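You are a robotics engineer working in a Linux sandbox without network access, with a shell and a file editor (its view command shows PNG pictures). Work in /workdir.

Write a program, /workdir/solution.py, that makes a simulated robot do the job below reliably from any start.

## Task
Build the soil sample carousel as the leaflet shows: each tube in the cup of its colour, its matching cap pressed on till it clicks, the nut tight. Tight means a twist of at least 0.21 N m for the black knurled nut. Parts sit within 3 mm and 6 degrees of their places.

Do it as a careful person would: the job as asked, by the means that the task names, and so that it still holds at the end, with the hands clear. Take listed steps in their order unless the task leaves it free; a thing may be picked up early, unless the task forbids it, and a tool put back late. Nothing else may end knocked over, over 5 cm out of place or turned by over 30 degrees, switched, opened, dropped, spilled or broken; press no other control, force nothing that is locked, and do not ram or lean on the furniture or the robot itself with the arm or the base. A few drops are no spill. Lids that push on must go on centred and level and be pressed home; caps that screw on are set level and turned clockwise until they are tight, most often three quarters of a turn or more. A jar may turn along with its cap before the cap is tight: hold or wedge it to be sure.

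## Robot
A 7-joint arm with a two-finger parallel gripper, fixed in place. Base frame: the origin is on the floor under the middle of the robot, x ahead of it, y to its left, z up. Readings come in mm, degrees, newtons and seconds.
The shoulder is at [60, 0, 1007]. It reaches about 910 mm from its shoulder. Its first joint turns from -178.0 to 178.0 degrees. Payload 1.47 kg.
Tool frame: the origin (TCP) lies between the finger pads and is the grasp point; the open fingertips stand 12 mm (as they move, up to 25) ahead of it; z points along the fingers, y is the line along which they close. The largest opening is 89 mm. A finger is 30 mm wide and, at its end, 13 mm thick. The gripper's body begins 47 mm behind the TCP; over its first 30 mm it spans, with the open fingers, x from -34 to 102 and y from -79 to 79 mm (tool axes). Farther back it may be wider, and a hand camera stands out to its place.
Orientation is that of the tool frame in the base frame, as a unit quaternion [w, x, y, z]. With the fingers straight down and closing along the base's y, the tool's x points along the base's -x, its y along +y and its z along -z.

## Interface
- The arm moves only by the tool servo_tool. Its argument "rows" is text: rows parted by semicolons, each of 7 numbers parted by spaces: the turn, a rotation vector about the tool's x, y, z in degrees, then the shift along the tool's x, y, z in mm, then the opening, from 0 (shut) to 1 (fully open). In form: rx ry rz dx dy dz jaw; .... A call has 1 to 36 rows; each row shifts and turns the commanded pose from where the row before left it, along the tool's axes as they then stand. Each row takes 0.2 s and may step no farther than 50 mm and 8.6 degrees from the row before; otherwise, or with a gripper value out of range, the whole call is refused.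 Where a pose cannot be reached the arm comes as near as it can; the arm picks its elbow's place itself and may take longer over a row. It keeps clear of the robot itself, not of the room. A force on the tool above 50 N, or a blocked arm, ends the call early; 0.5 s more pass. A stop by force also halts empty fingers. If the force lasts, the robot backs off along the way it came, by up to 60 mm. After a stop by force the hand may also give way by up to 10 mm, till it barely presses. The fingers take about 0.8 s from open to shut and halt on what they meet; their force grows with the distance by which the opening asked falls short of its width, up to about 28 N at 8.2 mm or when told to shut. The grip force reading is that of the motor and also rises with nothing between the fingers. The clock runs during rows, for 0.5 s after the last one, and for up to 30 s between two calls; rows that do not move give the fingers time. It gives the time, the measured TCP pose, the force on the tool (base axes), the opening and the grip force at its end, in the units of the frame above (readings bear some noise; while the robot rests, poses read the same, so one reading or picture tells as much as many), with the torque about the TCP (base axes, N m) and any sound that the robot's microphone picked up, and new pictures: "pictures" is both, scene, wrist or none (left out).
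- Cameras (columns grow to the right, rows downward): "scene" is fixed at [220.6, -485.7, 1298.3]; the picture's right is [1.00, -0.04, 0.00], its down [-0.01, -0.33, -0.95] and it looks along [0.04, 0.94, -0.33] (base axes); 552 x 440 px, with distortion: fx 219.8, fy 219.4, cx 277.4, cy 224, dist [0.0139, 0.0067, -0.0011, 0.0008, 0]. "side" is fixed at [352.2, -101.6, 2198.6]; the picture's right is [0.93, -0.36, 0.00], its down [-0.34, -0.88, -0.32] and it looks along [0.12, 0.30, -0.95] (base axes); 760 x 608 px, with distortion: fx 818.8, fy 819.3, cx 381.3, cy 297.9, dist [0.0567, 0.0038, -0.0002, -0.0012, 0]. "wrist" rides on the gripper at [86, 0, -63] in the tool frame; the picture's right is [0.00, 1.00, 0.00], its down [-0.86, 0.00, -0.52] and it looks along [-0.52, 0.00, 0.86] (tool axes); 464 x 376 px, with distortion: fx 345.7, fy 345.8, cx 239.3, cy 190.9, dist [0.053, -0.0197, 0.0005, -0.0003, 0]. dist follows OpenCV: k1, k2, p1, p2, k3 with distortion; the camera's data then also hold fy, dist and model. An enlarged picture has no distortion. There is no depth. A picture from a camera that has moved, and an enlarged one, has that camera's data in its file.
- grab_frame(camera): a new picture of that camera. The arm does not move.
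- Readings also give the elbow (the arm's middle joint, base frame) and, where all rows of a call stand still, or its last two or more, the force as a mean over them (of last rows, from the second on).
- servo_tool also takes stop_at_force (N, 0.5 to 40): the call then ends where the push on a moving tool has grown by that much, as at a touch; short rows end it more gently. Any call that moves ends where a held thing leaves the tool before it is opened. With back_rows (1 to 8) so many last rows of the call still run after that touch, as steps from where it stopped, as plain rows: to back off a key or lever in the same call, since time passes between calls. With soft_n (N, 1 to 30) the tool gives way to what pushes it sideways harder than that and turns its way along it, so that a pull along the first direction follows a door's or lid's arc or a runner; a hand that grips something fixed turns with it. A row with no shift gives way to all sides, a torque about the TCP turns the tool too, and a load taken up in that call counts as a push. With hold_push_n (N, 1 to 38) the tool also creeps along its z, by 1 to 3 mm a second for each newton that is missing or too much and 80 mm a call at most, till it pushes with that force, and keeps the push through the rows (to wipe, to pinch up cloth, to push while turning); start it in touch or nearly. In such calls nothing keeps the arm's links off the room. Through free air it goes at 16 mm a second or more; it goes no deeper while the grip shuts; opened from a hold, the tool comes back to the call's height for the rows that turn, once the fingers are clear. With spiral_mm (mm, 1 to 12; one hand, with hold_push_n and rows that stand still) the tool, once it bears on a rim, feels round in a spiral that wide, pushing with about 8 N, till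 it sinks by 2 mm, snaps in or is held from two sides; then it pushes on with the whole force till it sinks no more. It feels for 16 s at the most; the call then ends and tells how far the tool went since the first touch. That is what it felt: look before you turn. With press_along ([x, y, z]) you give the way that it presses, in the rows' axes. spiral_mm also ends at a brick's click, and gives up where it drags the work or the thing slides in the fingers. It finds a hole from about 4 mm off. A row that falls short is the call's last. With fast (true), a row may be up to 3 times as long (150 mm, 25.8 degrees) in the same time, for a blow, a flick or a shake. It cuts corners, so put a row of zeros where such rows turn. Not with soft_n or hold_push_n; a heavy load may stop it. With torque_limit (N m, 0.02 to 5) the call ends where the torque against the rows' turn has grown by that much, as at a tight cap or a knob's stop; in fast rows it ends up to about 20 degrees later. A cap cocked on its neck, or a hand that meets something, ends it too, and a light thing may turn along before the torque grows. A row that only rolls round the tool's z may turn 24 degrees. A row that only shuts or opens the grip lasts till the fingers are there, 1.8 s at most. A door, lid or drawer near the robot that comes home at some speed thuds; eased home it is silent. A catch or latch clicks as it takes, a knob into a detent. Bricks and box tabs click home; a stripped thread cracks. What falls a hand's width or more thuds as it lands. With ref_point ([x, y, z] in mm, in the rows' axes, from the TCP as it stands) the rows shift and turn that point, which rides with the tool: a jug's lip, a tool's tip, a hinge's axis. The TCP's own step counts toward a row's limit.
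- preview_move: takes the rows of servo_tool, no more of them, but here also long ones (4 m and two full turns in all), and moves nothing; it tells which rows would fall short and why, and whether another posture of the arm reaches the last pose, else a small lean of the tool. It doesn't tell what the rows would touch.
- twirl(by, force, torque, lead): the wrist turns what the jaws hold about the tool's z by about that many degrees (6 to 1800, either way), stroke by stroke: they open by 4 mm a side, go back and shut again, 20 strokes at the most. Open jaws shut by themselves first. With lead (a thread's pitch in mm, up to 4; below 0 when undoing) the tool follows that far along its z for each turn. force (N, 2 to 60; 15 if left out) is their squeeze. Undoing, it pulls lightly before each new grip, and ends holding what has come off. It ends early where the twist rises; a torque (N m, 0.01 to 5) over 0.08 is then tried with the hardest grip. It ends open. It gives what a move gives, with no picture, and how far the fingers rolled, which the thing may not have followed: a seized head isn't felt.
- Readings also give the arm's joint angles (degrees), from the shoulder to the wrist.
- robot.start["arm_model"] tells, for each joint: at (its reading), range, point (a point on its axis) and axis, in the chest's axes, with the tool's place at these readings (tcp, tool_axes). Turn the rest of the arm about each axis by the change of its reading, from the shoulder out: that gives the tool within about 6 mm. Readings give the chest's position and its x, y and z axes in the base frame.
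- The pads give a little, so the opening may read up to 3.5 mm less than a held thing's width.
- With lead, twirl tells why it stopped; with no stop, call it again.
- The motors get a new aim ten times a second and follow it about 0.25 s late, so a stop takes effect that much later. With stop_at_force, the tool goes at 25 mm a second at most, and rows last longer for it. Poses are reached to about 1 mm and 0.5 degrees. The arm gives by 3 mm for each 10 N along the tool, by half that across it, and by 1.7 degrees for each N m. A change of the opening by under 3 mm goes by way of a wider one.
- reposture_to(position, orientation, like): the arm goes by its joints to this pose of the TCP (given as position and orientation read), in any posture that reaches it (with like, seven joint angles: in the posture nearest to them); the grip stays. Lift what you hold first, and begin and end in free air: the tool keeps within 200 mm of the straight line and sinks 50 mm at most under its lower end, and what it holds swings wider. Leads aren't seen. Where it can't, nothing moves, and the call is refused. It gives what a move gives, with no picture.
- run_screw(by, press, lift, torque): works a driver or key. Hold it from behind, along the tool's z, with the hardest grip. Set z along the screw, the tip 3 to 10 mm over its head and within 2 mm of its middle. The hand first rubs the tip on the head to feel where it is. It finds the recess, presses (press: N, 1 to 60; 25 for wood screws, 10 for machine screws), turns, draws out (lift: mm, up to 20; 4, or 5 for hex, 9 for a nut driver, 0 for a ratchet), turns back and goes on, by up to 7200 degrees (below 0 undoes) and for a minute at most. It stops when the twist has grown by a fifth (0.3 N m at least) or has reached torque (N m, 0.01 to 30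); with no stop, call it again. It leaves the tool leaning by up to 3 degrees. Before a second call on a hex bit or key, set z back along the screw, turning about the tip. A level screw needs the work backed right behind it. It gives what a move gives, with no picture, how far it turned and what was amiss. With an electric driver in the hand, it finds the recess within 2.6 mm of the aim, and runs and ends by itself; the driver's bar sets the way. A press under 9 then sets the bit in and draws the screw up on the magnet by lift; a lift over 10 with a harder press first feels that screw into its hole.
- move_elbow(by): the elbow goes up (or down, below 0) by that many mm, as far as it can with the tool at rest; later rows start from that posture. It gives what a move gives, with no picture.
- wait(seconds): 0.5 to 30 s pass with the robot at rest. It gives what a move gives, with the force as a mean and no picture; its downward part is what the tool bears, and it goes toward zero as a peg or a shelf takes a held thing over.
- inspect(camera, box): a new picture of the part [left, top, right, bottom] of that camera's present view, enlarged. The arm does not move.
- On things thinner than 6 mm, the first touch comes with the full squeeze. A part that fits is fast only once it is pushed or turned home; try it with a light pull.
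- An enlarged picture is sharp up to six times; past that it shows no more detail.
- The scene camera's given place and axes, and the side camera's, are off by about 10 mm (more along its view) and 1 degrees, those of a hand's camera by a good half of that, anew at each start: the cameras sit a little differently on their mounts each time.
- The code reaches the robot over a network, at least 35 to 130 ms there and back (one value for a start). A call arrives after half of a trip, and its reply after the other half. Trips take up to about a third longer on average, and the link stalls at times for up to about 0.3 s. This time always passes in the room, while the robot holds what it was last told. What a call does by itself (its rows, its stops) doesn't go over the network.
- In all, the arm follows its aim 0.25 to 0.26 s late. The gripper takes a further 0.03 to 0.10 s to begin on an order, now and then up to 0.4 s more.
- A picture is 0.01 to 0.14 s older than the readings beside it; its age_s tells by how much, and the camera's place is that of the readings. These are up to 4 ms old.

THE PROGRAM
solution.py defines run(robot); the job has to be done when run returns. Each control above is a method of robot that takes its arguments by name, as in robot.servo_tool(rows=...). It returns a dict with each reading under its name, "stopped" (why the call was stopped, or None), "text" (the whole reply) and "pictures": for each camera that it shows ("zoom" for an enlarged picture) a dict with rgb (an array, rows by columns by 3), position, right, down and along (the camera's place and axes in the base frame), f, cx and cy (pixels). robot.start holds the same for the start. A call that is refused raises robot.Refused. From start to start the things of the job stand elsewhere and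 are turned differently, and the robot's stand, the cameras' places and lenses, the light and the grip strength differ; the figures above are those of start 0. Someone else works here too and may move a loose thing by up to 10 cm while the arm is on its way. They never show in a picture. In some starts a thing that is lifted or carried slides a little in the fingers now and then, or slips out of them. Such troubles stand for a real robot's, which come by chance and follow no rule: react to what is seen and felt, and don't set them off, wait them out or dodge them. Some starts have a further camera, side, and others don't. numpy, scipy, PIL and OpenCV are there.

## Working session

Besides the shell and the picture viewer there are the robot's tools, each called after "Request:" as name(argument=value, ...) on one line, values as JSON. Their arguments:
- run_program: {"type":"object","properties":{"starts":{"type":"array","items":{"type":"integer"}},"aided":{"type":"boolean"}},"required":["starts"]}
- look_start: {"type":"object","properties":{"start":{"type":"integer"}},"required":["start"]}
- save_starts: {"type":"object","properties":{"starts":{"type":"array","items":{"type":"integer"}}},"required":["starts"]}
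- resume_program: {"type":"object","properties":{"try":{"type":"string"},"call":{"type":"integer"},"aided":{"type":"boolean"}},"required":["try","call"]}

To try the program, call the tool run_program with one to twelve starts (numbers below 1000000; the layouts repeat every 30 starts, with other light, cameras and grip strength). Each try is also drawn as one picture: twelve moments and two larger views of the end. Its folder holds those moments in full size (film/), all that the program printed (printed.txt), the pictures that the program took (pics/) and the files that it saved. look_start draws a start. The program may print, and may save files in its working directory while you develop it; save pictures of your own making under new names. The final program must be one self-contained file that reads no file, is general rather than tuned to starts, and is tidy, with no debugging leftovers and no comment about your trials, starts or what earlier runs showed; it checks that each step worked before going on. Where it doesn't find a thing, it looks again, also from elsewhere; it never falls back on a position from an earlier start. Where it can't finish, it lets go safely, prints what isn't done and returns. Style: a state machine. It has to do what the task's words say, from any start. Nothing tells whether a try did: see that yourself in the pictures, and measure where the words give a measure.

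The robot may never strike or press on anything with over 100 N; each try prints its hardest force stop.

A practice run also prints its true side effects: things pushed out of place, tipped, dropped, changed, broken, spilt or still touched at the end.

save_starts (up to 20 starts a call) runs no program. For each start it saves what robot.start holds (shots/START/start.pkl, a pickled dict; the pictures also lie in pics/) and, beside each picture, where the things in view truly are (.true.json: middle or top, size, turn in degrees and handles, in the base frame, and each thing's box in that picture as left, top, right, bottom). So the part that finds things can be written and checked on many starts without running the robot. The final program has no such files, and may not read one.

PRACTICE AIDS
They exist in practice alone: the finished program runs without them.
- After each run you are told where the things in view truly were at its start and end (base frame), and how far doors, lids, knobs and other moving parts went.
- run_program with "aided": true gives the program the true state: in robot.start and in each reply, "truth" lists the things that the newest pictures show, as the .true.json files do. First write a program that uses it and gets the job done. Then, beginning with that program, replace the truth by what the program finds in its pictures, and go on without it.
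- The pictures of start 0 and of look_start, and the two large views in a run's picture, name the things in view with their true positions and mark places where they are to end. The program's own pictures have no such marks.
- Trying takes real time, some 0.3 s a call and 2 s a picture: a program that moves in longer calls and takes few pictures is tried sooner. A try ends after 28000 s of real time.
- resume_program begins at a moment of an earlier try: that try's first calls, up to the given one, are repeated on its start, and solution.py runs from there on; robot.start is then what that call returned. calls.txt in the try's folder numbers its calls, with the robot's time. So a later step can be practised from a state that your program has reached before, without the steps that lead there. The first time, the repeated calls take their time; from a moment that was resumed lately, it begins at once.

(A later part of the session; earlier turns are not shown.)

```bash
cd /workdir && cat dev/e_scene.py; cat dev/off.py dev/tstock.py dev/an.sh dev/tr.sh; ls runs | tail -30
```

```text
# ---------------------------------------------------------------------------------------------
# The scene: where the things are, as far as the pictures tell
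# ---------------------------------------------------------------------------------------------

CELL = 8.0


def showing(views, point):
    """The views that have a point in the picture and look down on it."""
    return [view for view in views if view.project(point)[1] and unit(view.eye - point)[2] > 0.4]


def seated(shape, pose, place):
    """Whether a part is where it belongs."""
    turned = abs(wrap(yaw_of(pose) - yaw_of(place))) * (shape.symmetry > 0)
    off = shape.middle(pose) - shape.middle(place)
    return norm(off[:2]) < 3.5 and abs(off[2]) < 2 and turned < 5 and lean_of(pose) < 5


class Scene:
    def __init__(self, shoulder):
        self.shoulder = shoulder
        self.base = Thing("base", base_shape())
        self.parts = make_parts()
        self.clutter = np.zeros((0, 3))     # points of the things that are no part of the kit
        self.floor_space = np.zeros((0, 3))  # x, y and the distance to where the bare table ends

    @property
    def table(self):
        return self.base.pose[2, 3]

    @property
    def spindle(self):
        return self.base.pose[:2, 3]

    @property
    def loose(self):
        return [part for part in self.parts if not part.fitted]

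    def named(self, name):
        return next(part for part in self.parts if part.name == name)

    def socket(self, part):
        """The part that a tube goes into, or that a cap goes onto."""
        return self.named("guide plate" if part.kind == "tube" else f"{part.shape.colour} tube")

    def place_of(self, part):
        return self.base.pose @ part.seat

    def others(self, *left_out):
        return [(thing.shape, thing.pose) for thing in (self.base, *self.parts)
                if thing.pose is not None and thing not in left_out]

    def obstacles(self, *left_out):
        return np.vstack([self.clutter, *(apply(pose, shape.hull) for shape, pose in self.others(*left_out))])

    def carousel(self, before=None):
        """Points of the carousel as it will be in the end, or when it is a part's turn."""
        parts = self.parts[:self.parts.index(before)] if before else self.parts
        return np.vstack([apply(self.base.pose, self.base.shape.hull),
                          *(apply(self.place_of(part), part.shape.hull) for part in parts)])

    def over_base(self, points):
        return abs(apply(np.linalg.inv(self.base.pose), points)[..., :2]).max(-1) < 76

    def over_place(self, part):
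        """Whether a part stands on the axis of its place."""
        off = part.shape.middle(part.pose) - part.shape.middle(self.place_of(part))
        return norm(off[:2]) < 4 and off[2] > -3 and lean_of(part.pose) < 8

    def find_base(self, views, cloud):
        """Seeks the base under whatever stands about as high as its motor."""
        shape = self.base.shape
        cloud = cloud[norm(cloud[:, :2] - self.shoulder[:2]) > 250]
        counts, levels = np.histogram(cloud[:, 2], self.shoulder[2] + np.arange(-500, 0, 2.0))
        level = levels[gaussian_filter1d(counts * 1.0, 2).argmax()]
        tops = np.unique(np.rint(cloud[abs(cloud[:, 2] - level - 42) < 12, :2] / 6), axis=0) * 6
        grid = self.shoulder[:2] + np.mgrid[-720:721:5, -720:721:5].reshape(2, -1).T
        grid = grid[cKDTree(tops).query_ball_point(grid, 40, return_length=True) > 20]
        feet = np.c_[grid, np.full(len(grid), level - 6)]
        candidates = []
        for view in views:
            poses = resting_poses(shape, STANDING, feet[view.project(feet)[1]] + UP * shape.height / 2)
            candidates += [(merit, pose, view) for merit, pose in best_poses(shape, poses, [view], 2)]
        sightings = [judge(shape, adjust(shape, pose, [view], resting_slack(pose, 8)), [view])
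                     for _, pose, view in sorted(candidates, key=lambda candidate: -candidate[0])[:6]]
        best = max(sightings, key=lambda sighting: sighting.tally, default=None)
        self.base.pose = best.pose if best and best.good else None

    def base_in(self, view):
        """Where one picture shows the base, were the camera mounted as it is taken to be."""
        shape, pose = self.base.shape, self.base.pose
        shifts = np.mgrid[-30:31:3, -30:31:3, -12:13:6].reshape(3, -1).T
        poses = np.tile(pose, (len(shifts), 1, 1))
        poses[:, :3, 3] += shifts
        start = poses[pooled(edge_support, shape, poses, [view], 25).argmax()]
        return adjust(shape, start, [view], (8, 8, 8, 1, 1, 3))

    def calibrate(self, views):
        """Fits the base and the camera's mount to pictures from many sides; gives the support."""
        shape = self.base.shape
        pairs = [(view, self.base_in(view)) for view in views]
        pairs = [(view, pose) for view, pose in pairs if judge(shape, pose, [view]).good]
        if len(pairs) < 6:
            return Sighting(self.base.pose, 0, 0, 0)
        views, starts = map(list, zip(*pairs))
        pose = adjust(shape, self.base.pose, views, (20, 20, 20, 0, 0, 5), calibrate=True, starts=starts,
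                      reaches=(1, 1.5, 1, 0.7, 0.7))
        sighting = judge(shape, pose, views)
        self.base.pose, sighting.mark = turn_to_mark(shape, pose, views)
        return sighting

    def learn_ground(self, views):
        """Takes the table's colour, about the base, as the measure of all colours."""
        ring = np.vstack([around(r, self.table, 90, self.spindle)[0] for r in range(110, 230, 15)])
        samples = np.vstack([view.read(view.rgb, ring)[0][view.shows(ring, [])] for view in views]) * 1.0
        pale = samples[np.ptp(samples, axis=1) < 0.35 * samples.max(1)]
        views[0].camera.ground = np.median(pale / pale.mean(1, keepdims=True), axis=0) * np.median(pale)

    def sight(self, part, guess, views):
        """Fits a part that rests somewhere, and settles which end of it is which."""
        shape, others = part.shape, self.others(part)
        views = showing(views, shape.middle(guess))
        if not views:
            return Sighting(guess, 0, 0, 0)

        def fit(start, reaches):
            middle, lying = shape.middle(start), abs(start[2, 2]) < 0.06
            above = middle[2] - (shape.radius if lying else shape.height / 2) - self.table
            above -= BASE_PLATE * (above > BASE_PLATE / 2 and self.over_base(middle))
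            flat = (lying or abs(start[2, 2]) > 0.998) and above < 3
            start = levelled(frame(-above * UP) @ start) if flat else start
            slack = resting_slack(start, 0.7 * lying if flat else 3)
            pose = adjust(shape, start, views, slack, others, reaches=reaches)
            if flat and abs(pose[2, 2] - start[2, 2]) > 0.07:
                return fit(pose, reaches)
            return judge(shape, pose, views, others)

        sighting = fit(guess, (4, 3, 2, 1, 0.7))
        if sighting.edges < 0.7 and sighting.colour > 0.6:
            pose = adjust(shape, sighting.pose, views, (8, 8, 4, 8, 8, 10), others, reaches=(6, 4, 3, 2))
            loose = fit(pose, (1.5, 1, 0.7))
            if loose.edges > sighting.edges + 0.1 and apply(loose.pose, shape.hull)[:, 2].min() > self.table - 3:
                sighting = loose
        if INVERTED in shape.postures and sighting.merit > 1:
            flips = np.array([sighting.pose @ frame(UP * (shape.height + shift), np.diag([1.0, -1, -1]))
                              for shift in np.linspace(-0.3, 0.3, 19) * shape.height])
            flipped = flips[pooled(edge_support, shape, flips, views, 25).argmax()]
            sighting = max(sighting, fit(flipped, (3, 2, 1, 0.7)), key=lambda option: option.tally)
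        if part.kind == "collar" and lean_of(sighting.pose) > 90:
            sighting.pose = sighting.pose @ frame(UP * shape.height, np.diag([1.0, -1, -1]))
        if shape.symmetry > 1 and sighting.good:
            sighting.pose, sighting.mark = turn_to_mark(shape, sighting.pose, views, others)
        return sighting

    def vacant(self, part, poses):
        """The poses of a part that no other part is known to take."""
        taken = cKDTree(np.vstack([self.shoulder, *(apply(pose, shape.hull)
                                                    for shape, pose in self.others(part, self.base))]))
        for share in (0.15, 0.5):
            core = poses[:, :3, 3] + share * part.shape.height * poses[:, :3, 2]
            poses = poses[taken.query(core, distance_upper_bound=9)[0] > 9]
        return poses

    def resting(self, part, views, postures, levels=(0, BASE_PLATE)):
        """Poses at rest on some levels that have the part's colours in one of the pictures."""
        shape, found = part.shape, [np.zeros((0, 4, 4))]
        for view, level, posture in product(views[::1 + (len(views) > 8)], levels, postures):
            rest = shape.radius if posture == LYING else shape.height / 2
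            places = coloured_places(shape, view, self.table + level + rest + 2)
            places = places[norm(places[:, :2] - self.shoulder[:2]) < 950]
            places = places[self.over_base(places)] if level == BASE_PLATE else places
            poses = self.vacant(part, resting_poses(shape, posture, places))
            colour = pooled(colour_support, shape, poses, [view], 1)
            found.append(poses[np.argsort(-colour)[:min(250, (colour > 0.2).sum())]])
        return np.concatenate(found)

    def guesses(self, part, views):
        """Sets of poses at which a part may be, the likeliest first."""
        shape = part.shape
        yield self.resting(part, views, (STANDING, LYING) if part.kind == "tube" else (STANDING,))
        if part is self.loose[0]:
            heights = np.arange(0, SPINDLE_TIP - part.seat[2, 3], 3.0)
            yield resting_poses(shape, STANDING, shape.middle(self.place_of(part)) + np.outer(heights, UP))
        if part.kind != "tube" and LYING in shape.postures:
            yield self.resting(part, views, (LYING,))
        yield self.resting(part, views, shape.postures[:2], (20, 35, 50, 110, 140))

    def find(self, part, views):
        """Seeks a lost part all over some pictures."""
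        best = Sighting(None, 0, 0, 0)
        for poses in self.guesses(part, views):
            for _, pose in best_poses(part.shape, poses, views, 3):
                sighting = self.sight(part, pose, views)
                best = sighting if sighting.good and sighting.merit > best.merit else best
                if best.merit > 1.7:
                    break
            if best.merit > 1.45:
                break
        if best.good:
            part.pose = best.pose
            self.clutter = self.clutter[cKDTree(apply(part.pose, part.shape.hull)).query(self.clutter)[0] > 12]

    def review(self, views):
        """Gives up for lost the parts that some pictures should show and do not."""
        covered = self.named("star").fitted
        for part in self.parts:
            if part.pose is not None and not (part.fitted and (part.on_spindle or covered)):
                seen = showing(views, part.shape.middle(part.pose))
                if judge(part.shape, part.pose, seen, self.others(part)).absent:
                    print(f"the {part.name} is no longer where it was")
                    part.lose()

    def map_clutter(self, cloud, views):
        """Keeps, of the points above the table, the clumps that all views bear out and no part explains."""
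        cloud = cloud[(cloud[:, 2] > self.table + 6) & (norm(cloud[:, :2] - self.shoulder[:2]) < 1150)]
        cloud = cloud[~self.over_base(cloud)]
        cloud = cloud[cKDTree(self.obstacles()[len(self.clutter):]).query(cloud)[0] > 12]
        cells, which, counts = np.unique(np.rint(cloud / CELL), axis=0, return_inverse=True, return_counts=True)
        points = np.stack([np.bincount(which.ravel(), axis) for axis in cloud.T], 1) / counts[:, None]
        points = points[counts >= 4]
        edges, inside = np.array([view.read(norm(view.directions), points) for view in views]).transpose(1, 0, 2)
        points = points[(inside * (edges < 0.15)).sum(0) <= 0.15 * inside.sum(0)]
        tree = cKDTree(points)
        _, clumps = connected_components(tree.sparse_distance_matrix(tree, 2 * CELL))
        self.clutter = points[np.bincount(clumps)[clumps] >= 20]

    def map_table(self, views):
        """Finds how far the table reaches about each point of it."""
        steps = np.arange(-900, 901, CELL)
        grid = np.stack(np.meshgrid(self.shoulder[0] + steps, self.shoulder[1] + steps, [self.table]), -1)
        points = grid.reshape(-1, 3)
        seen, pale = np.zeros((2, len(points)))
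        for view in views:
            colour, inside = view.read(cv2.GaussianBlur(view.rgb, (0, 0), 1.5) / view.camera.ground, points)
            inside[inside] = view.shows(points[inside], self.others())
            seen += inside
            pale += inside & (np.ptp(colour, axis=1) < 0.15 * colour.max(1)) & (colour.mean(1) > 0.5)
        bare = (pale >= 2) & (pale > 0.75 * seen)
        bare |= cKDTree(self.obstacles()[len(self.clutter):, :2]).query(points[:, :2])[0] < CELL
        bare = binary_fill_holes(bare.reshape(grid.shape[:2]))
        room = CELL * cv2.distanceTransform(np.uint8(bare), cv2.DIST_L2, 5)
        regions = label(room > 2 * CELL)[0].ravel()
        on_table = regions == regions[norm(points[:, :2] - self.spindle).argmin()]
        self.floor_space = np.c_[points[:, :2], room.ravel()][on_table]
import pickle,sys,time,glob,json; sys.path.insert(0,'/workdir/dev')
from sheet import sheet
import types
_m=types.ModuleType('sol'); sys.modules['sol']=_m
_src=''.join(open(f).read() for f in sorted(glob.glob('/workdir/dev/[a-z]_*.py'))); open('/tmp/sol.py','w').write(_src)
exec(compile(_src,'/tmp/sol.py','exec'),_m.__dict__); globals().update({k:v for k,v in _m.__dict__.items() if not k.startswith('__')})
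def quat(r): w,x,y,z=r['orientation']; return frame(r['position'],Rotation.from_quat([x,y,z,w]).as_matrix())
def survey(n):
    D=pickle.load(open(glob.glob('/workdir/runs/01[23]_start%d/log.pkl'%n)[0],'rb')); cam=Camera(D['start']['wrist'],quat(D['start']))
    return cam,[View(l['pic'],cam,l['tool'],l['op']) for l in D['log']]
STARTS=[0,1,2,3,6,8,9,11,12,13,15,16,18]
def short(n):
    return {'brass collar':'collar','white cup plate':'cup plate','grey guide plate':'guide plate','orange star keeper':'star','black knurled nut':'nut'}.get(n,n.replace(' sample tube',' tube').replace(' tube cap',' cap'))
def truth(n):
    T={}
    for f in glob.glob('/workdir/shots/%d/pics/*.true.json'%n):
        j=json.load(open(f)); j=j if isinstance(j,list) else j.get('things',j)
        for t in j: T[short(t['name'])]=t
    return T
def draw(view,things,S=2,others=(),crop=None):
    im=cv2.resize(view.rgb,None,fx=S,fy=S,interpolation=cv2.INTER_CUBIC); P=[]
    for shape,pose in things:
        m=match_edges(shape,pose,view,others,1.0); pts=outline(shape.edges[m[0]],pose,view.eye)[0]; _,_,g,nz=misfit(shape,pose,view,m); ok=m[1].copy(); ok[ok]=abs(g)<.3+1.5*nz
        uv=(view.project(pts)[0]+.5)*S-.5; P.append(uv)
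        for u,o in zip(uv,ok): cv2.circle(im,(int(round(u[0])),int(round(u[1]))),1,(0,255,255) if o else (255,0,255),-1)
    if crop and len(P[0]):
        c=(P[0].min(0)+P[0].max(0))/2; h=np.ptp(P[0],axis=0).max()*.5*crop+6; a=(c-h).clip(0).astype(int); b=(c+h).astype(int); im=im[a[1]:b[1],a[0]:b[0]]
    return im
def calibrated(n):
    cam,V=survey(n); sc=Scene(np.array([60,0,1007.])); cam.mount,cam.ground,sc.base.pose=pickle.load(open('/tmp/cal%d.pkl'%n,'rb')); return cam,V,sc
def centre(part,pose): return apply(pose,UP*part.shape.height/2)
class Run:
    """a logged try: R.view(i), R.scene(i), R.L[i]"""
    def __init__(s,name):
        s.dir=glob.glob('/workdir/runs/%s*'%name)[0] if not name.startswith('/') else name
        if '_start' in name and not name.startswith('/'): s.dir='/workdir/runs/'+name
        s.D=pickle.load(open(s.dir+'/log.pkl','rb')); s.L=s.D['log']; s.cam=Camera(s.D['wrist'],quat(s.D['start'])); s.given=s.cam.mount
        s.cam.mount,s.cam.ground=s.D['end']['mount'],s.D['end']['ground']; s.V={}
    def view(s,i):
        if i not in s.V:
            l=s.L[i]; s.V[i]=View(dict(l['pic'],rgb=cv2.imdecode(l['png'],1)),s.cam,l['tool'],l['op']); s.V[i].n=i
        return s.V[i]
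    def scene(s,i):
        l=s.L[i] if i is not None else s.D['end']; sc=Scene(np.array([60,0,1007.])); sc.base.pose=l['base'] if l['base'] is not None else s.D['end']['base']
        for p,(pose,f) in zip(sc.parts,l['parts']): p.pose,p.fitted=pose,f
        return sc
    def where(s,state=None,part=None):
        return [i for i,l in enumerate(s.L) if (state is None or l['state']==state) and (part is None or (l['part'] and part in l['part']))]
    def truth0(s):
        T={}
        for i in s.where('survey')[::-1]: T.update(s.L[i]['truth'])
        return T
def rr(x,n=1): return np.round(np.asarray(x,float),n).tolist()
"""offline take_stock + plan on logged surveys"""
from off import *
import multiprocessing as mp
class FakeArm(Arm):
    def __init__(s): s.shoulder=np.array([60,0,1007.]); s.aim=tool_frame(np.array([400,300,1100,220,0.]))
def stock(name):
    R=Run(name); n=R.where('calibrate')[0]; V=[R.view(i) for i in range(n)]; T=R.truth0(); sc=R.scene(None); t0=time.time()
    for p in sc.parts: p.pose=None; p.fitted=False
    cloud=np.vstack([apply(a.pose,depth_points(a,b)) for a,b in zip(V[::2],V[1::2])]); out=[]
    for p in sorted(sc.loose,key=lambda p:(p.kind=='tube',-p.shape.radius)):
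        sc.find(p,V); t=T.get(p.name)
        if p.pose is None: out.append(p.name+' NONE')
        elif t and (norm(centre(p,p.pose)-t['centre'])>(6 if p.name=='star' else 2.5) or (abs(lean_of(p.pose)-t['tilt'])>4 and p.name!='collar') or (p.shape.symmetry and abs(wrap(yaw_of(p.pose)-t['yaw']))>4)): out.append('%s err%s lean%.0f/%s'%(p.name,rr(centre(p,p.pose)-t['centre']),lean_of(p.pose),t['tilt']))
    sc.map_clutter(cloud,V); sc.map_table(V); pickle.dump(sc,open('/tmp/sc_%s.pkl'%name,'wb')); print(name,'%.0fs'%(time.time()-t0),'clutter',len(sc.clutter),out,flush=True)
def plan(name):
    sc=pickle.load(open('/tmp/sc_%s.pkl'%name,'rb')); pl=Planner(FakeArm(),sc); out=[]; t0=time.time()
    im=np.zeros((400,400,3),np.uint8); px=lambda p:(int(200-(p[1]-sc.spindle[1])/3),int(200-(p[0]-sc.spindle[0])/3))
    for p in sc.floor_space: cv2.circle(im,px(p),2,(90,90,90),-1)
    for p in sc.clutter[np.argsort(sc.clutter[:,2])]: h=min(255,int((p[2]-740)*1.5)); cv2.circle(im,px(p),1,(h,60,255-h),-1)
    for p in sc.obstacles()[len(sc.clutter):]: cv2.circle(im,px(p),0,(255,255,255),-1)
    for _ in range(40):
        if not sc.loose: break
        e=pl.next_errand()
        if e is None: out.append('STUCK '+sc.loose[0].name); break
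        if e.fitting: e.part.fitted=True; e.part.pose=sc.place_of(e.part); out+=['(%s m%.0f)'%(e.part.name,e.merit)] if e.merit<5 else []
        else:
            cv2.arrowedLine(im,px(e.pick),px(e.spot),(0,255,0),1); out.append('%s t%d m%.0f'%(e.part.name,e.pick[4],e.merit))
            e.part.pose=levelled(tool_frame(pl.setting_down(e,e.spot,[e.heading])[0])@e.hold)
    print(name,'%.0fs'%(time.time()-t0),', '.join(out),flush=True); return im
if __name__=='__main__':
    names=sys.argv[2:]
    with mp.Pool(2) as p:
        if 's' in sys.argv[1]: p.map(stock,names,1)
        if 'p' in sys.argv[1]: sheet(p.map(plan,names,1),4,size=(400,400),labels=names)
#!/bin/sh
# an.sh RUNPREFIX [context]: anomalies of the traces
for d in $(ls -d /workdir/runs/$1* | sort -V); do echo "== $(basename $d) $(tail -1 $d/trace.txt)"; grep -E -B${2:-0} '!!|FIND|REVIEW|INJECT|SWING|STOP|HEARD|Traceback|missing \[.[a-z]' $d/trace.txt | grep -v -e 'STOP twirl the twist' -e '^--' | sed -e 's/  */ /g' -e 's/ cpu[0-9.]*//' -e 's/stopped in row [0-9]*: //' | cut -c1-${3:-150}; done
#!/bin/sh
# tr.sh RUN PATTERN [after] [before]: part of a trace
grep -m1 -A${3:-14} -B${4:-0} -e "$2" /workdir/runs/$1/trace.txt | grep -v -e ' recover ' -e 'cpu0.0 $' | sed -e 's/  */ /g' -e 's/ cpu[0-9.]*//' -e 's/\.0\([],]\)/\1/g' -e 's/, /,/g' -e 's/mark9.0 //' | cut -c1-150
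015_start4
015_start5
015_start6
015_start7
015_start8
015_start9
016_start11
016_start13
016_start14
016_start15
016_start16
016_start17
016_start18
016_start2
016_start3
016_start5
016_start6
016_start9
017_start15
017_start18
017_start19
017_start2
017_start30
017_start31
017_start34
017_start37
017_start38
017_start40
017_start42
017_start6
```

```bash
cd /workdir && for s in 18 37 19 31 40; do sh dev/an.sh 017_start$s 0 170 | head -28; done; ls runs/017_start18
```

```text
== 017_start18 real 1869 cpu 360
 FIND star ([820.0, 213.0, 750.0], 0) truth ([825.0, 217.0, 750.0], 0)
 208 c153 v42 grasp purple tube op 0.0 f23 !! Trouble('the purple tube slipped out of the fingers')
 SWING True [489.0, 462.0, 1065.0, 229.0, -55.0] strayed [-75.0, 13.0, 73.0, -7.0, -70.0, 8.0, 57.0]
 SWING True [429.0, 569.0, 1065.0, 168.0, -55.0] strayed [31.0, 9.0, -52.0, 3.0, 33.0, -14.0, -13.0]
 FIND purple tube ([511.0, 570.0, 753.0], 89) truth ([511.0, 570.0, 753.0], 90)
 351 c237 v50 set_down yellow cap !! Trouble('the spot is not free')
 INJECT drop purple cap [386.0, 447.0, 889.0, -64.0, -10.0]
 HEARD thud
 404 c268 v53 set_down purple cap !! Trouble('the purple cap slipped out of the fingers')
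 REVIEW lost purple tube [511.0, 570.0, 753.0] truth [484.0, 554.0, 753.0]
 FIND purple tube ([484.0, 554.0, 753.0], 90) truth ([484.0, 554.0, 753.0], 90)
 FIND purple cap ([391.0, 443.0, 747.0], 0) truth ([391.0, 443.0, 747.0], 0)
 INJECT drop cup plate [495.0, 411.0, 1021.0, -174.0, 0.0]
 570 c378 v64 carry cup plate !! Trouble('the cup plate slipped out of the fingers')
 REVIEW lost yellow tube [449.0, 503.0, 777.0] truth [509.0, 644.0, 753.0]
 FIND cup plate None truth ([433.0, 539.0, 765.0], 142)
 FIND yellow tube ([510.0, 643.0, 753.0], 92) truth ([509.0, 644.0, 753.0], 90)
 FIND cup plate None truth ([433.0, 539.0, 765.0], 142)
 710 c501 v98 take_stock nut missing ['cup plate'] clutter 882
 FIND cup plate None truth ([433.0, 539.0, 765.0], 142)
 833 c599 v130 take_stock nut missing ['cup plate'] clutter 2766
 FIND cup plate None truth ([433.0, 539.0, 765.0], 142)
 957 c696 v160 take_stock nut missing ['cup plate'] clutter 920
 FIND cup plate None truth ([433.0, 539.0, 765.0], 142)
1079 c794 v192 take_stock nut missing ['cup plate'] clutter 2603
 FIND cup plate None truth ([433.0, 539.0, 765.0], 142)
1202 c891 v222 take_stock nut missing ['cup plate'] clutter 921
== 017_start37 real 1674 cpu 295
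 INJECT drop collar [482.0, 277.0, 995.0, 77.0, -0.0]
 HEARD thud
 252 c180 v44 carry collar !! Trouble('the collar slipped out of the fingers')
 FIND collar None truth ([534.0, 277.0, 749.0], 20)
 INJECT drop cup plate [403.0, 453.0, 1020.0, -205.0, 0.0]
 512 c376 v84 carry cup plate !! Trouble('the cup plate slipped out of the fingers')
 REVIEW lost red tube [182.0, 690.0, 777.0] truth [183.0, 731.0, 753.0]
 FIND cup plate None truth ([-72.0, 709.0, 762.0], 180)
 FIND red tube None truth ([183.0, 731.0, 753.0], 90)
 FIND cup plate None truth ([-72.0, 709.0, 762.0], 180)
 FIND red tube ([183.0, 731.0, 753.0], 91) truth ([183.0, 731.0, 753.0], 90)
 FIND cup plate None truth ([-72.0, 709.0, 762.0], 180)
 679 c515 v123 take_stock nut missing ['cup plate'] clutter 3075
 FIND cup plate None truth ([-72.0, 709.0, 762.0], 180)
 797 c612 v153 take_stock nut missing ['cup plate'] clutter 1125
 FIND cup plate None truth ([-72.0, 709.0, 762.0], 180)
 931 c710 v185 take_stock nut missing ['cup plate'] clutter 3135
 FIND cup plate None truth ([-72.0, 709.0, 762.0], 180)
1057 c807 v215 take_stock nut missing ['cup plate'] clutter 1190
 FIND cup plate None truth ([-72.0, 709.0, 762.0], 180)
1185 c905 v247 take_stock nut missing ['cup plate'] clutter 3180
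1185 c905 v247 survey nut !! GiveUp('a part cannot be found or taken')
== 017_start19 real 2263 cpu 412
 INJECT drop cup plate [314.0, 693.0, 897.0, -110.0, -10.0]
 364 c254 v51 set_down cup plate !! Trouble('the cup plate slipped out of the fingers')
 FIND cup plate ([314.0, 692.0, 762.0], 0) truth ([314.0, 692.0, 762.0], 0)
 INJECT drop blue tube [351.0, 523.0, 907.0, -100.0, -0.0]
 HEARD thud
 665 c444 v71 carry blue tube !! Trouble('the blue tube slipped out of the fingers')
 FIND blue tube ([351.0, 523.0, 777.0], 0) truth ([351.0, 523.0, 777.0], 0)
 INJECT drop purple tube [335.0, 495.0, 983.0, -30.0, 0.0]
 HEARD thud
 750 c505 v78 carry purple tube !! Trouble('the purple tube slipped out of the fingers')
 REVIEW lost red cap [334.0, 377.0, 747.0] truth [371.0, 343.0, 747.0]
 FIND purple tube ([355.0, 366.0, 753.0], 91) truth ([355.0, 366.0, 753.0], 90)
 FIND red cap ([372.0, 343.0, 747.0], 0) truth ([371.0, 343.0, 747.0], 0)
 SWING False [352.0, 416.0, 1038.0, 236.0, -58.0] strayed [-19.0, 2.0, 28.0, -19.0, 117.0, 12.0, -108.0]
 SWING False [328.0, 493.0, 1038.0, 179.0, -58.0] strayed [-149.0, -58.0, 127.0, -43.0, 223.0, -132.0, -207.0]
 STOP servo_tool [324.1, 506.2, 1039.2] [-87.0, -64.0, 137.0, 32.0, 160.0, -86.0, -95.0]
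 SWING False [325.0, 502.0, 1038.0, 171.0, -58.0] strayed [-169.0, -78.0, 137.0, -70.0, 221.0, -162.0, -208.0]
 807 c541 v83 set_down red cap !! Trouble('a move ended early (None)')
 SWING False [434.0, 425.0, 1039.0, 220.0, -58.0] strayed [-83.0, -7.0, 95.0, -20.0, 159.0, -3.0, -143.0]
 SWING True [465.0, 401.0, 1039.0, 234.0, -58.0] strayed [-50.0, -2.0, 52.0, -11.0, 61.0, 12.0, -55.0]
 INJECT drop red cap [465.0, 401.0, 1039.0, -126.0, -58.0]
 HEARD thud
 819 c549 v83 set_down red cap !! Trouble('the red cap slipped out of the fingers')
 FIND red cap ([491.0, 424.0, 867.0], 90) truth ([491.0, 424.0, 867.0], 90)
 SWING True [333.0, 371.0, 929.0, 190.0, -47.0] strayed [-75.0, -24.0, 71.0, 5.0, 46.0, -24.0, -31.0]
 SWING True [339.0, 372.0, 907.0, 226.0, -39.0] strayed [1.0, 2.0, -11.0, -9.0, -67.0, 5.0, 58.0]
 SWING True [341.0, 369.0, 907.0, 282.0, -23.0] strayed [64.0, -5.0, -64.0, 1.0, -12.0, -3.0, 9.0]
== 017_start31 real 1951 cpu 393
 INJECT drop collar [442.0, 269.0, 912.0, -230.0, 0.0]
 HEARD thud
 223 c162 v42 carry collar !! Trouble('the collar slipped out of the fingers')
 FIND collar ([441.0, 269.0, 744.0], 0) truth ([442.0, 269.0, 744.0], 0)
 INJECT drop yellow tube [463.0, 395.0, 1008.0, -171.0, 0.0]
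 HEARD thud
 384 c270 v55 carry yellow tube !! Trouble('the yellow tube slipped out of the fingers')
 FIND yellow tube ([509.0, 437.0, 752.0], 89) truth ([509.0, 437.0, 753.0], 90)
 INJECT drop blue tube [388.0, 386.0, 1037.0, -136.0, 0.0]
 HEARD thud, thud
 616 c415 v70 carry blue tube !! Trouble('the blue tube slipped out of the fingers')
 SWING True [346.0, 333.0, 1019.0, 230.0, -55.0] strayed [-25.0, -3.0, 36.0, -12.0, 94.0, 16.0, -75.0]
 SWING True [264.0, 394.0, 1019.0, 180.0, -55.0] strayed [-67.0, -15.0, 59.0, 3.0, 19.0, -17.0, -13.0]
 REVIEW lost purple tube [316.0, 475.0, 777.0] truth [279.0, 501.0, 753.0]
 FIND blue tube ([396.0, 426.0, 759.0], 91) truth ([396.0, 426.0, 759.0], 90)
 FIND purple tube ([279.0, 501.0, 753.0], 91) truth ([279.0, 501.0, 753.0], 90)
 FIND blue tube None truth ([396.0, 426.0, 759.0], 90)
 919 c655 v138 take_stock blue tube missing ['blue tube'] clutter 3338
 FIND blue tube None truth ([396.0, 426.0, 759.0], 90)
1164 c850 v200 take_stock blue tube missing ['blue tube'] clutter 3299
 FIND blue tube None truth ([396.0, 426.0, 759.0], 90)
1408 c1045 v262 take_stock blue tube missing ['blue tube'] clutter 3634
1408 c1045 v262 survey nut !! GiveUp('a part cannot be found or taken')
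== 017_start40 real 1826 cpu 402
 INJECT drop green tube [507.0, 422.0, 1038.0, -27.0, -0.0]
 HEARD thud
 390 c271 v54 carry green tube !! Trouble('the green tube slipped out of the fingers')
 FIND green tube ([570.0, 479.0, 755.0], 85) truth ([570.0, 479.0, 756.0], 85)
1148 c882 v244 survey green tube !! GiveUp('a part cannot be found or taken')
calls.txt
film
film.png
log.pkl
map.pkl
pics
printed.txt
solution.py
trace.txt
```

View /workdir/start0/pics/000_side.png

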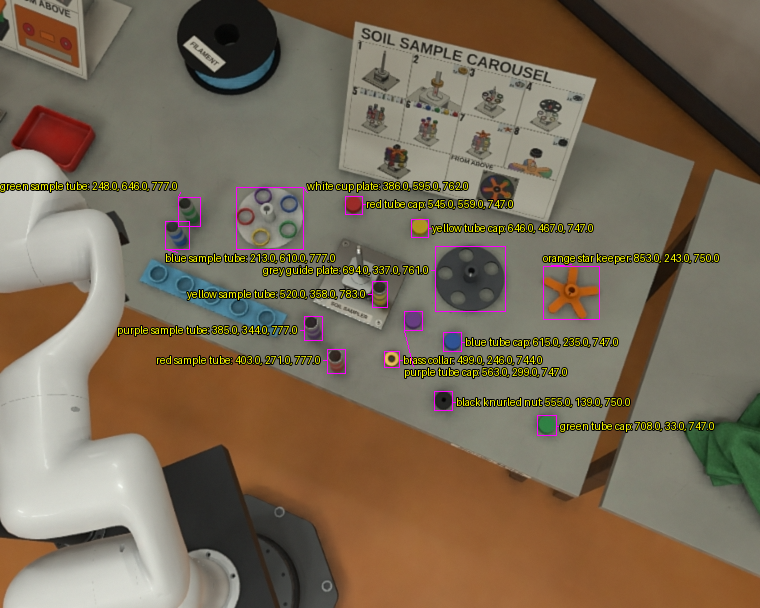

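```bash
cd /workdir && for d in runs/014* runs/015* runs/016* runs/017*; do n=$(grep -c 'slipped out' $d/trace.txt); i=$(grep -c INJECT $d/trace.txt); g=$(grep -c ' grasp ' $d/trace.txt); echo "$(basename $d) slips $n inj $i grasps $g"; done | awk '{printf "%s | ", $0; if (NR%3==0) print ""}'; echo; for d in runs/015* runs/016*; do grep -H -A6 'slipped out' $d/trace.txt | grep -e 'slipped out' -e FIND | sed -e 's/runs.//' -e 's/.trace.txt//' -e 's/  */ /g' | cut -c1-150; done; cat runs/016_start2/printed.txt | head -20
```

```text
014_start0 slips 0 inj 0 grasps 21 | 015_start1 slips 0 inj 0 grasps 17 | 015_start10 slips 0 inj 0 grasps 16 | 
015_start11 slips 1 inj 0 grasps 2 | 015_start12 slips 0 inj 0 grasps 20 | 015_start2 slips 2 inj 0 grasps 4 | 
015_start3 slips 0 inj 0 grasps 5 | 015_start4 slips 0 inj 0 grasps 18 | 015_start5 slips 0 inj 0 grasps 4 | 
015_start6 slips 1 inj 0 grasps 8 | 015_start7 slips 0 inj 0 grasps 18 | 015_start8 slips 0 inj 0 grasps 21 | 
015_start9 slips 0 inj 0 grasps 4 | 016_start11 slips 0 inj 0 grasps 21 | 016_start13 slips 6 inj 0 grasps 27 | 
016_start14 slips 0 inj 0 grasps 19 | 016_start15 slips 0 inj 0 grasps 10 | 016_start16 slips 0 inj 0 grasps 24 | 
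016_start17 slips 0 inj 0 grasps 17 | 016_start18 slips 2 inj 0 grasps 20 | 016_start2 slips 1 inj 0 grasps 15 | 
016_start3 slips 0 inj 0 grasps 20 | 016_start5 slips 0 inj 0 grasps 22 | 016_start6 slips 0 inj 0 grasps 21 | 
016_start9 slips 2 inj 0 grasps 20 | 017_start15 slips 7 inj 7 grasps 32 | 017_start18 slips 3 inj 2 grasps 9 | 
017_start19 slips 5 inj 5 grasps 23 | 017_start2 slips 10 inj 6 grasps 43 | 017_start30 slips 6 inj 6 grasps 29 | 
017_start31 slips 3 inj 3 grasps 11 | 017_start34 slips 4 inj 4 grasps 37 | 017_start37 slips 2 inj 2 grasps 5 | 
017_start38 slips 5 inj 5 grasps 28 | 017_start40 slips 1 inj 1 grasps 5 | 017_start42 slips 4 inj 4 grasps 22 | 
017_start6 slips 1 inj 1 grasps 18 | 
015_start11: 227 c157 v42 align purple tube cpu0.3 !! Trouble('the purple tube slipped out of the fingers')
015_start2: 651 c475 v142 grasp red tube cpu0.0 op 0.0 f20 !! Trouble('the red tube slipped out of the fingers')
015_start2: 756 c532 v149 carry red tube cpu0.1 !! Trouble('the red tube slipped out of the fingers')
015_start6: 296 c210 v51 align purple tube cpu0.3 !! Trouble('the purple tube slipped out of the fingers')
016_start13: 192 c144 v41 set_down yellow tube cpu0.1 !! Trouble('the yellow tube slipped out of the fingers')
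016_start13- FIND yellow tube ([580.0, -191.0, 759.0], 81) truth ([580.0, -190.0, 759.0], 80)
016_start13: 388 c264 v56 set_down yellow tube cpu0.3 !! Trouble('the yellow tube slipped out of the fingers')
016_start13- FIND yellow tube ([512.0, 369.0, 753.0], 91) truth ([512.0, 369.0, 753.0], 90)
016_start13: 428 c290 v60 grasp yellow tube cpu0.0 op 0.0 f12 !! Trouble('the yellow tube slipped out of the fingers')
016_start13- FIND yellow tube ([521.0, 352.0, 753.0], 91) truth ([521.0, 351.0, 753.0], 90)
016_start13: 557 c376 v73 grasp collar cpu0.0 op 0.0 f23 !! Trouble('the collar slipped out of the fingers')
016_start13- FIND collar ([641.0, -131.0, 744.0], 0) truth ([641.0, -131.0, 744.0], 0)
016_start13: 599 c404 v77 carry collar cpu0.0 !! Trouble('the collar slipped out of the fingers')
016_start13: 807 c543 v96 carry green tube cpu0.1 !! Trouble('the green tube slipped out of the fingers')
016_start13- FIND green tube ([576.0, 257.0, 754.0], 87) truth ([577.0, 250.0, 753.0], 90)
016_start18:1064 c702 v162 grasp red tube cpu0.0 op 0.0 f20 !! Trouble('the red tube slipped out of the fingers')
016_start18- FIND red tube ([383.0, 552.0, 753.0], 92) truth ([383.0, 553.0, 753.0], 90)
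016_start18:1330 c865 v182 carry purple cap cpu0.1 !! Trouble('the purple cap slipped out of the fingers')
016_start18- FIND purple cap ([364.0, 382.0, 747.0], 180) truth ([364.0, 382.0, 747.0], 180)
016_start2: 724 c462 v79 carry blue cap cpu0.1 !! Trouble('the blue cap slipped out of the fingers')
016_start2- FIND blue cap ([677.0, 160.0, 747.0], 180) truth ([677.0, 161.0, 747.0], 180)
016_start9: 318 c206 v48 grasp cup plate cpu0.0 op 0.2 f23 !! Trouble('the cup plate slipped out of the fingers')
016_start9- FIND cup plate ([418.0, 565.0, 762.0], 0) truth ([418.0, 565.0, 762.0], 0)
016_start9: 752 c477 v82 carry purple cap cpu0.1 !! Trouble('the purple cap slipped out of the fingers')
016_start9- FIND purple cap ([660.0, 169.0, 747.0], 0) truth ([660.0, 168.0, 747.0], 0)
carry: the blue cap slipped out of the fingers
approach: the blue cap is not where it was
approach: the blue cap is not where it was
approach: the blue cap is not where it was
giving up: the blue cap has been tried too often
Not done: blue cap, purple cap, red cap, star, nut
```

```bash
cd /workdir && python3 - <<'E'
import pickle
D=pickle.load(open('runs/016_start3/log.pkl','rb'))
print(D['start']['arm_model'])
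E
grep -h SWING runs/017*/trace.txt | sed -e 's/  */ /g' -e 's/\.0//g' -e 's/, /,/g' | awk '!s[$0]++' | head -70; grep -c SWING runs/017*/trace.txt
```

```text
{'at': [65.53, -44.82, -42.04, 110.58, -29.22, 103.89, -154.72], 'range': [[-175.0, 175.0], [-116.0, 118.0], [-175.0, 175.0], [-3.0, 181.0], [-175.0, 175.0], [-95.0, 178.0], [-175.0, 175.0]], 'point': [[60.0, 0.0, 0.0], [60.0, 0.0, 0.0], [-25.5, -188.0, 207.8], [17.9, -177.4, 235.3], [319.8, -76.3, 383.5], [319.8, -76.3, 383.5], [388.7, -44.1, 286.5]], 'axis': [[0.0, 0.0, 1.0], [-0.9102, 0.4142, 0.0], [-0.2919, -0.6416, 0.7093], [-0.4792, 0.7399, 0.472], [0.8775, 0.4148, 0.2407], [-0.4269, 0.9043, -0.0021], [0.0014, -0.0016, -1.0]], 'slides': [False, False, False, False, False, False, False], 'tcp': [388.9, -44.3, 136.7], 'tool_axes': [[-1.0, 0.0002, -0.0014], [0.0002, 1.0, -0.0016], [0.0014, -0.0016, -1.0]]}
 SWING True [302,316,991,195,-23] strayed [-53,-14,48,-0,42,0,-33]
 SWING True [344,364,860,230,-36] strayed [-4,4,-7,-21,-119,6,111]
 SWING True [348,364,860,288,-20] strayed [95,-36,-96,0,-57,-2,41]
 SWING True [489,462,1065,229,-55] strayed [-75,13,73,-7,-70,8,57]
 SWING True [429,569,1065,168,-55] strayed [31,9,-52,3,33,-14,-13]
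 SWING False [352,416,1038,236,-58] strayed [-19,2,28,-19,117,12,-108]
 SWING False [328,493,1038,179,-58] strayed [-149,-58,127,-43,223,-132,-207]
 SWING False [325,502,1038,171,-58] strayed [-169,-78,137,-70,221,-162,-208]
 SWING False [434,425,1039,220,-58] strayed [-83,-7,95,-20,159,-3,-143]
 SWING True [465,401,1039,234,-58] strayed [-50,-2,52,-11,61,12,-55]
 SWING True [333,371,929,190,-47] strayed [-75,-24,71,5,46,-24,-31]
 SWING True [339,372,907,226,-39] strayed [1,2,-11,-9,-67,5,58]
 SWING True [341,369,907,282,-23] strayed [64,-5,-64,1,-12,-3,9]
 SWING True [116,612,861,219,-44] strayed [49,14,-56,5,45,-21,-26]
 SWING False [-44,574,1018,200,-55] strayed [-7,0,9,-0,-3,2,1]
 SWING True [258,420,1115,326,-18] strayed [60,-3,-56,0,-5,-1,4]
 SWING True [222,541,907,284,-30] strayed [-71,21,73,0,-60,-3,42]
 SWING True [346,551,980,291,-55] strayed [-26,30,29,-38,-211,-99,197]
 SWING True [216,635,980,209,-55] strayed [25,33,-36,-46,225,-97,-208]
 SWING False [337,499,899,213,-53] strayed [56,21,-42,-3,172,-47,-143]
 SWING False [334,500,899,180,-70] strayed [24,33,-29,-32,206,-129,-189]
 SWING True [339,500,907,228,-51] strayed [41,6,-32,18,170,-32,-154]
 SWING True [344,500,907,284,-30] strayed [-13,25,10,-41,-197,-86,191]
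 SWING True [577,141,857,174,-33] strayed [25,15,-19,-31,185,-30,-175]
 SWING True [475,217,857,184,-29] strayed [39,18,-35,-31,193,-33,-183]
 SWING True [178,627,921,227,-43] strayed [61,23,-65,3,84,-12,-57]
 SWING True [346,333,1019,230,-55] strayed [-25,-3,36,-12,94,16,-75]
 SWING True [264,394,1019,180,-55] strayed [-67,-15,59,3,19,-17,-13]
 SWING True [537,87,995,260,-55] strayed [4,29,-12,-28,-177,-152,175]
 SWING True [213,621,898,216,-48] strayed [58,23,-65,7,78,-24,-50]
 SWING True [224,613,907,276,-31] strayed [-50,12,54,-1,-53,0,35]
 SWING True [399,370,997,272,-36] strayed [128,-19,-120,-36,-217,-92,205]
 SWING True [566,416,953,240,-55] strayed [-57,17,65,3,-43,-24,20]
 SWING True [532,515,953,189,-55] strayed [22,30,-29,-46,228,-82,-211]
 SWING True [636,420,953,266,-55] strayed [-51,44,85,2,-114,-13,62]
 SWING True [560,418,953,240,-55] strayed [-56,17,66,-1,-19,-23,-1]
 SWING True [525,517,953,189,-55] strayed [22,31,-32,-48,231,-83,-213]
 SWING True [630,422,953,266,-55] strayed [-53,46,85,3,-117,-13,65]
 SWING True [187,615,900,196,-56] strayed [45,15,-57,4,39,-23,-19]
runs/017_start15/trace.txt:3
runs/017_start18/trace.txt:2
runs/017_start19/trace.txt:8
runs/017_start2/trace.txt:11
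runs/017_start30/trace.txt:2
runs/017_start31/trace.txt:2
runs/017_start34/trace.txt:3
runs/017_start37/trace.txt:0
runs/017_start38/trace.txt:1
runs/017_start40/trace.txt:0
runs/017_start42/trace.txt:6
runs/017_start6/trace.txt:1
```

```bash
cd /workdir && grep -n -B22 -A6 -m1 "HEARD pop" runs/017_start42/trace.txt | sed -e 's/  */ /g' -e 's/ cpu[0-9.]*//' -e 's/\.0\([],]\)/\1/g' -e 's/, /,/g' -e 's/mark9.0 //' | cut -c1-170
```

```text
179-1172 c815 v153 carry yellow cap 
180- hold ok=True e1.00 c0.98 d[-0.16,-0.01,-0.03] rot[0,-0,0] err [0.1,-0.5,-0.5] tilt 0
181- fitted yellow tube e0.95 c0.76 n131 off [1.1,0.5,-0]
182-1175 c818 v153 align yellow cap 
183-1179 c821 v154 insert yellow cap left -0.5 heard snap
184-1181 c823 v154 release yellow cap 
185- fitted yellow cap e0.94 c0.98 n66 off [-0.7,-0.6,0.5]
186-1183 c826 v154 check yellow cap off [-0.7,-0.6,0.5] yaw 0.0 lean 0.0
187-1183 c826 v155 choose green cap pick [445,344,767,100,0] m5.2 
188- sight e1.00 c0.98 n67 moved [0.4,-0.8,0] lean 0 err [-0.3,-0.7,0.2] 0
189-1189 c831 v155 approach green cap 
190-1198 c836 v156 grasp green cap op 31.4 f24
191- INJECT drop green cap [467,438,980,-198,-0]
192-1207 c842 v156 carry green cap !! Trouble('the green cap slipped out of the fingers')
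193-1209 c844 v156 recover green cap 
194-1209 c844 v156 choose green cap 
195- FIND green cap ([632,527,747],0) truth ([632,527,747],0)
196-1240 c869 v156 search green cap 
197-1240 c869 v160 choose green cap pick [625,515,768,240,-58] m0.6 spot [544,388] slant 0 h310
198- sight e1.00 c0.98 n60 moved [-0.6,-1,0] lean 0 err [-0.3,-0.7,0.2] 0
199-1252 c876 v160 approach green cap 
200-1260 c879 v161 grasp green cap op 42.0 f0 !! Trouble('the fingers did not get down to the green cap')
201: HEARD pop
202-1262 c880 v161 recover green cap 
203-1262 c880 v161 choose green cap 
204- SWING True [566,416,953,240,-55] strayed [-57,17,65,3,-43,-24,20]
205- SWING True [532,515,953,189,-55] strayed [22,30,-29,-46,228,-82,-211]
206- SWING True [636,420,953,266,-55] strayed [-51,44,85,2,-114,-13,62]
207- FIND green cap ([625,528,747],0) truth ([625,528,747],0)
```

```bash
cd /workdir && head -c 1500 runs/017_start42/calls.txt; echo; grep -c reposture runs/017_start42/calls.txt; grep -B1 reposture runs/017_start42/calls.txt | sed -n '60,80p' | cut -c1-120
```

```text
1 0.9 s servo_tool
2 5.1 s reposture_to
3 6.1 s wait
4 6.2 s inspect
5 7.3 s servo_tool
6 8.4 s wait
7 8.4 s inspect
8 10.0 s reposture_to
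9 11.1 s wait
10 11.1 s inspect
11 12.3 s servo_tool
12 13.3 s wait
13 13.4 s inspect
14 14.8 s reposture_to
15 15.9 s wait
16 16.0 s inspect
17 17.1 s servo_tool
18 18.2 s wait
19 18.2 s inspect
20 20.4 s reposture_to
21 21.4 s wait
22 21.4 s inspect
23 23.4 s servo_tool
24 24.4 s wait
25 24.5 s inspect
26 26.9 s reposture_to
27 27.9 s wait
28 28.0 s inspect
29 29.7 s servo_tool
30 30.8 s wait
31 30.8 s inspect
32 33.1 s reposture_to
33 34.1 s wait
34 34.2 s inspect
35 36.1 s servo_tool
36 37.2 s wait
37 37.2 s inspect
38 39.8 s reposture_to
39 40.9 s wait
40 40.9 s inspect
41 42.7 s servo_tool
42 43.7 s wait
43 43.8 s inspect
44 45.3 s reposture_to
45 46.4 s wait
46 46.5 s inspect
47 47.7 s servo_tool
48 48.8 s wait
49 48.8 s inspect
50 50.5 s reposture_to
51 51.6 s wait
52 51.6 s inspect
53 53.0 s servo_tool
54 54.0 s wait
55 54.1 s inspect
56 56.9 s reposture_to
57 58.0 s wait
58 58.0 s inspect
59 59.0 s servo_tool
60 60.1 s wait
61 60.1 s inspect
62 62.4 s reposture_to
63 63.5 s wait
64 63.5 s inspect
65 64.7 s servo_tool
66 65.8 s wait
67 65.8 s inspect
68 67.5 s reposture_to
69 68.6 s wait
70 68.6 s inspect
71 70.6 s servo_tool
72 71.7 s wait
73 71.7 s inspect
74 73.3 s reposture_to
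75 74.4 s wait
76 74.4 s inspect
77 75.6 s servo_tool
78 76.7 s wait
79 76.7 s inspect
80 79.2 s reposture_to
81 80.2 s wait
82 80.3 s inspect
83 82.3 s
112
117 132.3 s reposture_to
--
133 150.6 s servo_tool
134 151.5 s reposture_to
--
143 195.5 s servo_tool
144 196.9 s reposture_to
--
146 200.6 s servo_tool
147 201.6 s reposture_to
--
158 219.9 s servo_tool
159 221.1 s reposture_to
--
169 241.3 s servo_tool
170 242.6 s reposture_to
171 243.8 s servo_tool
172 244.6 s reposture_to
--
183 263.4 s servo_tool
184 264.5 s reposture_to
```

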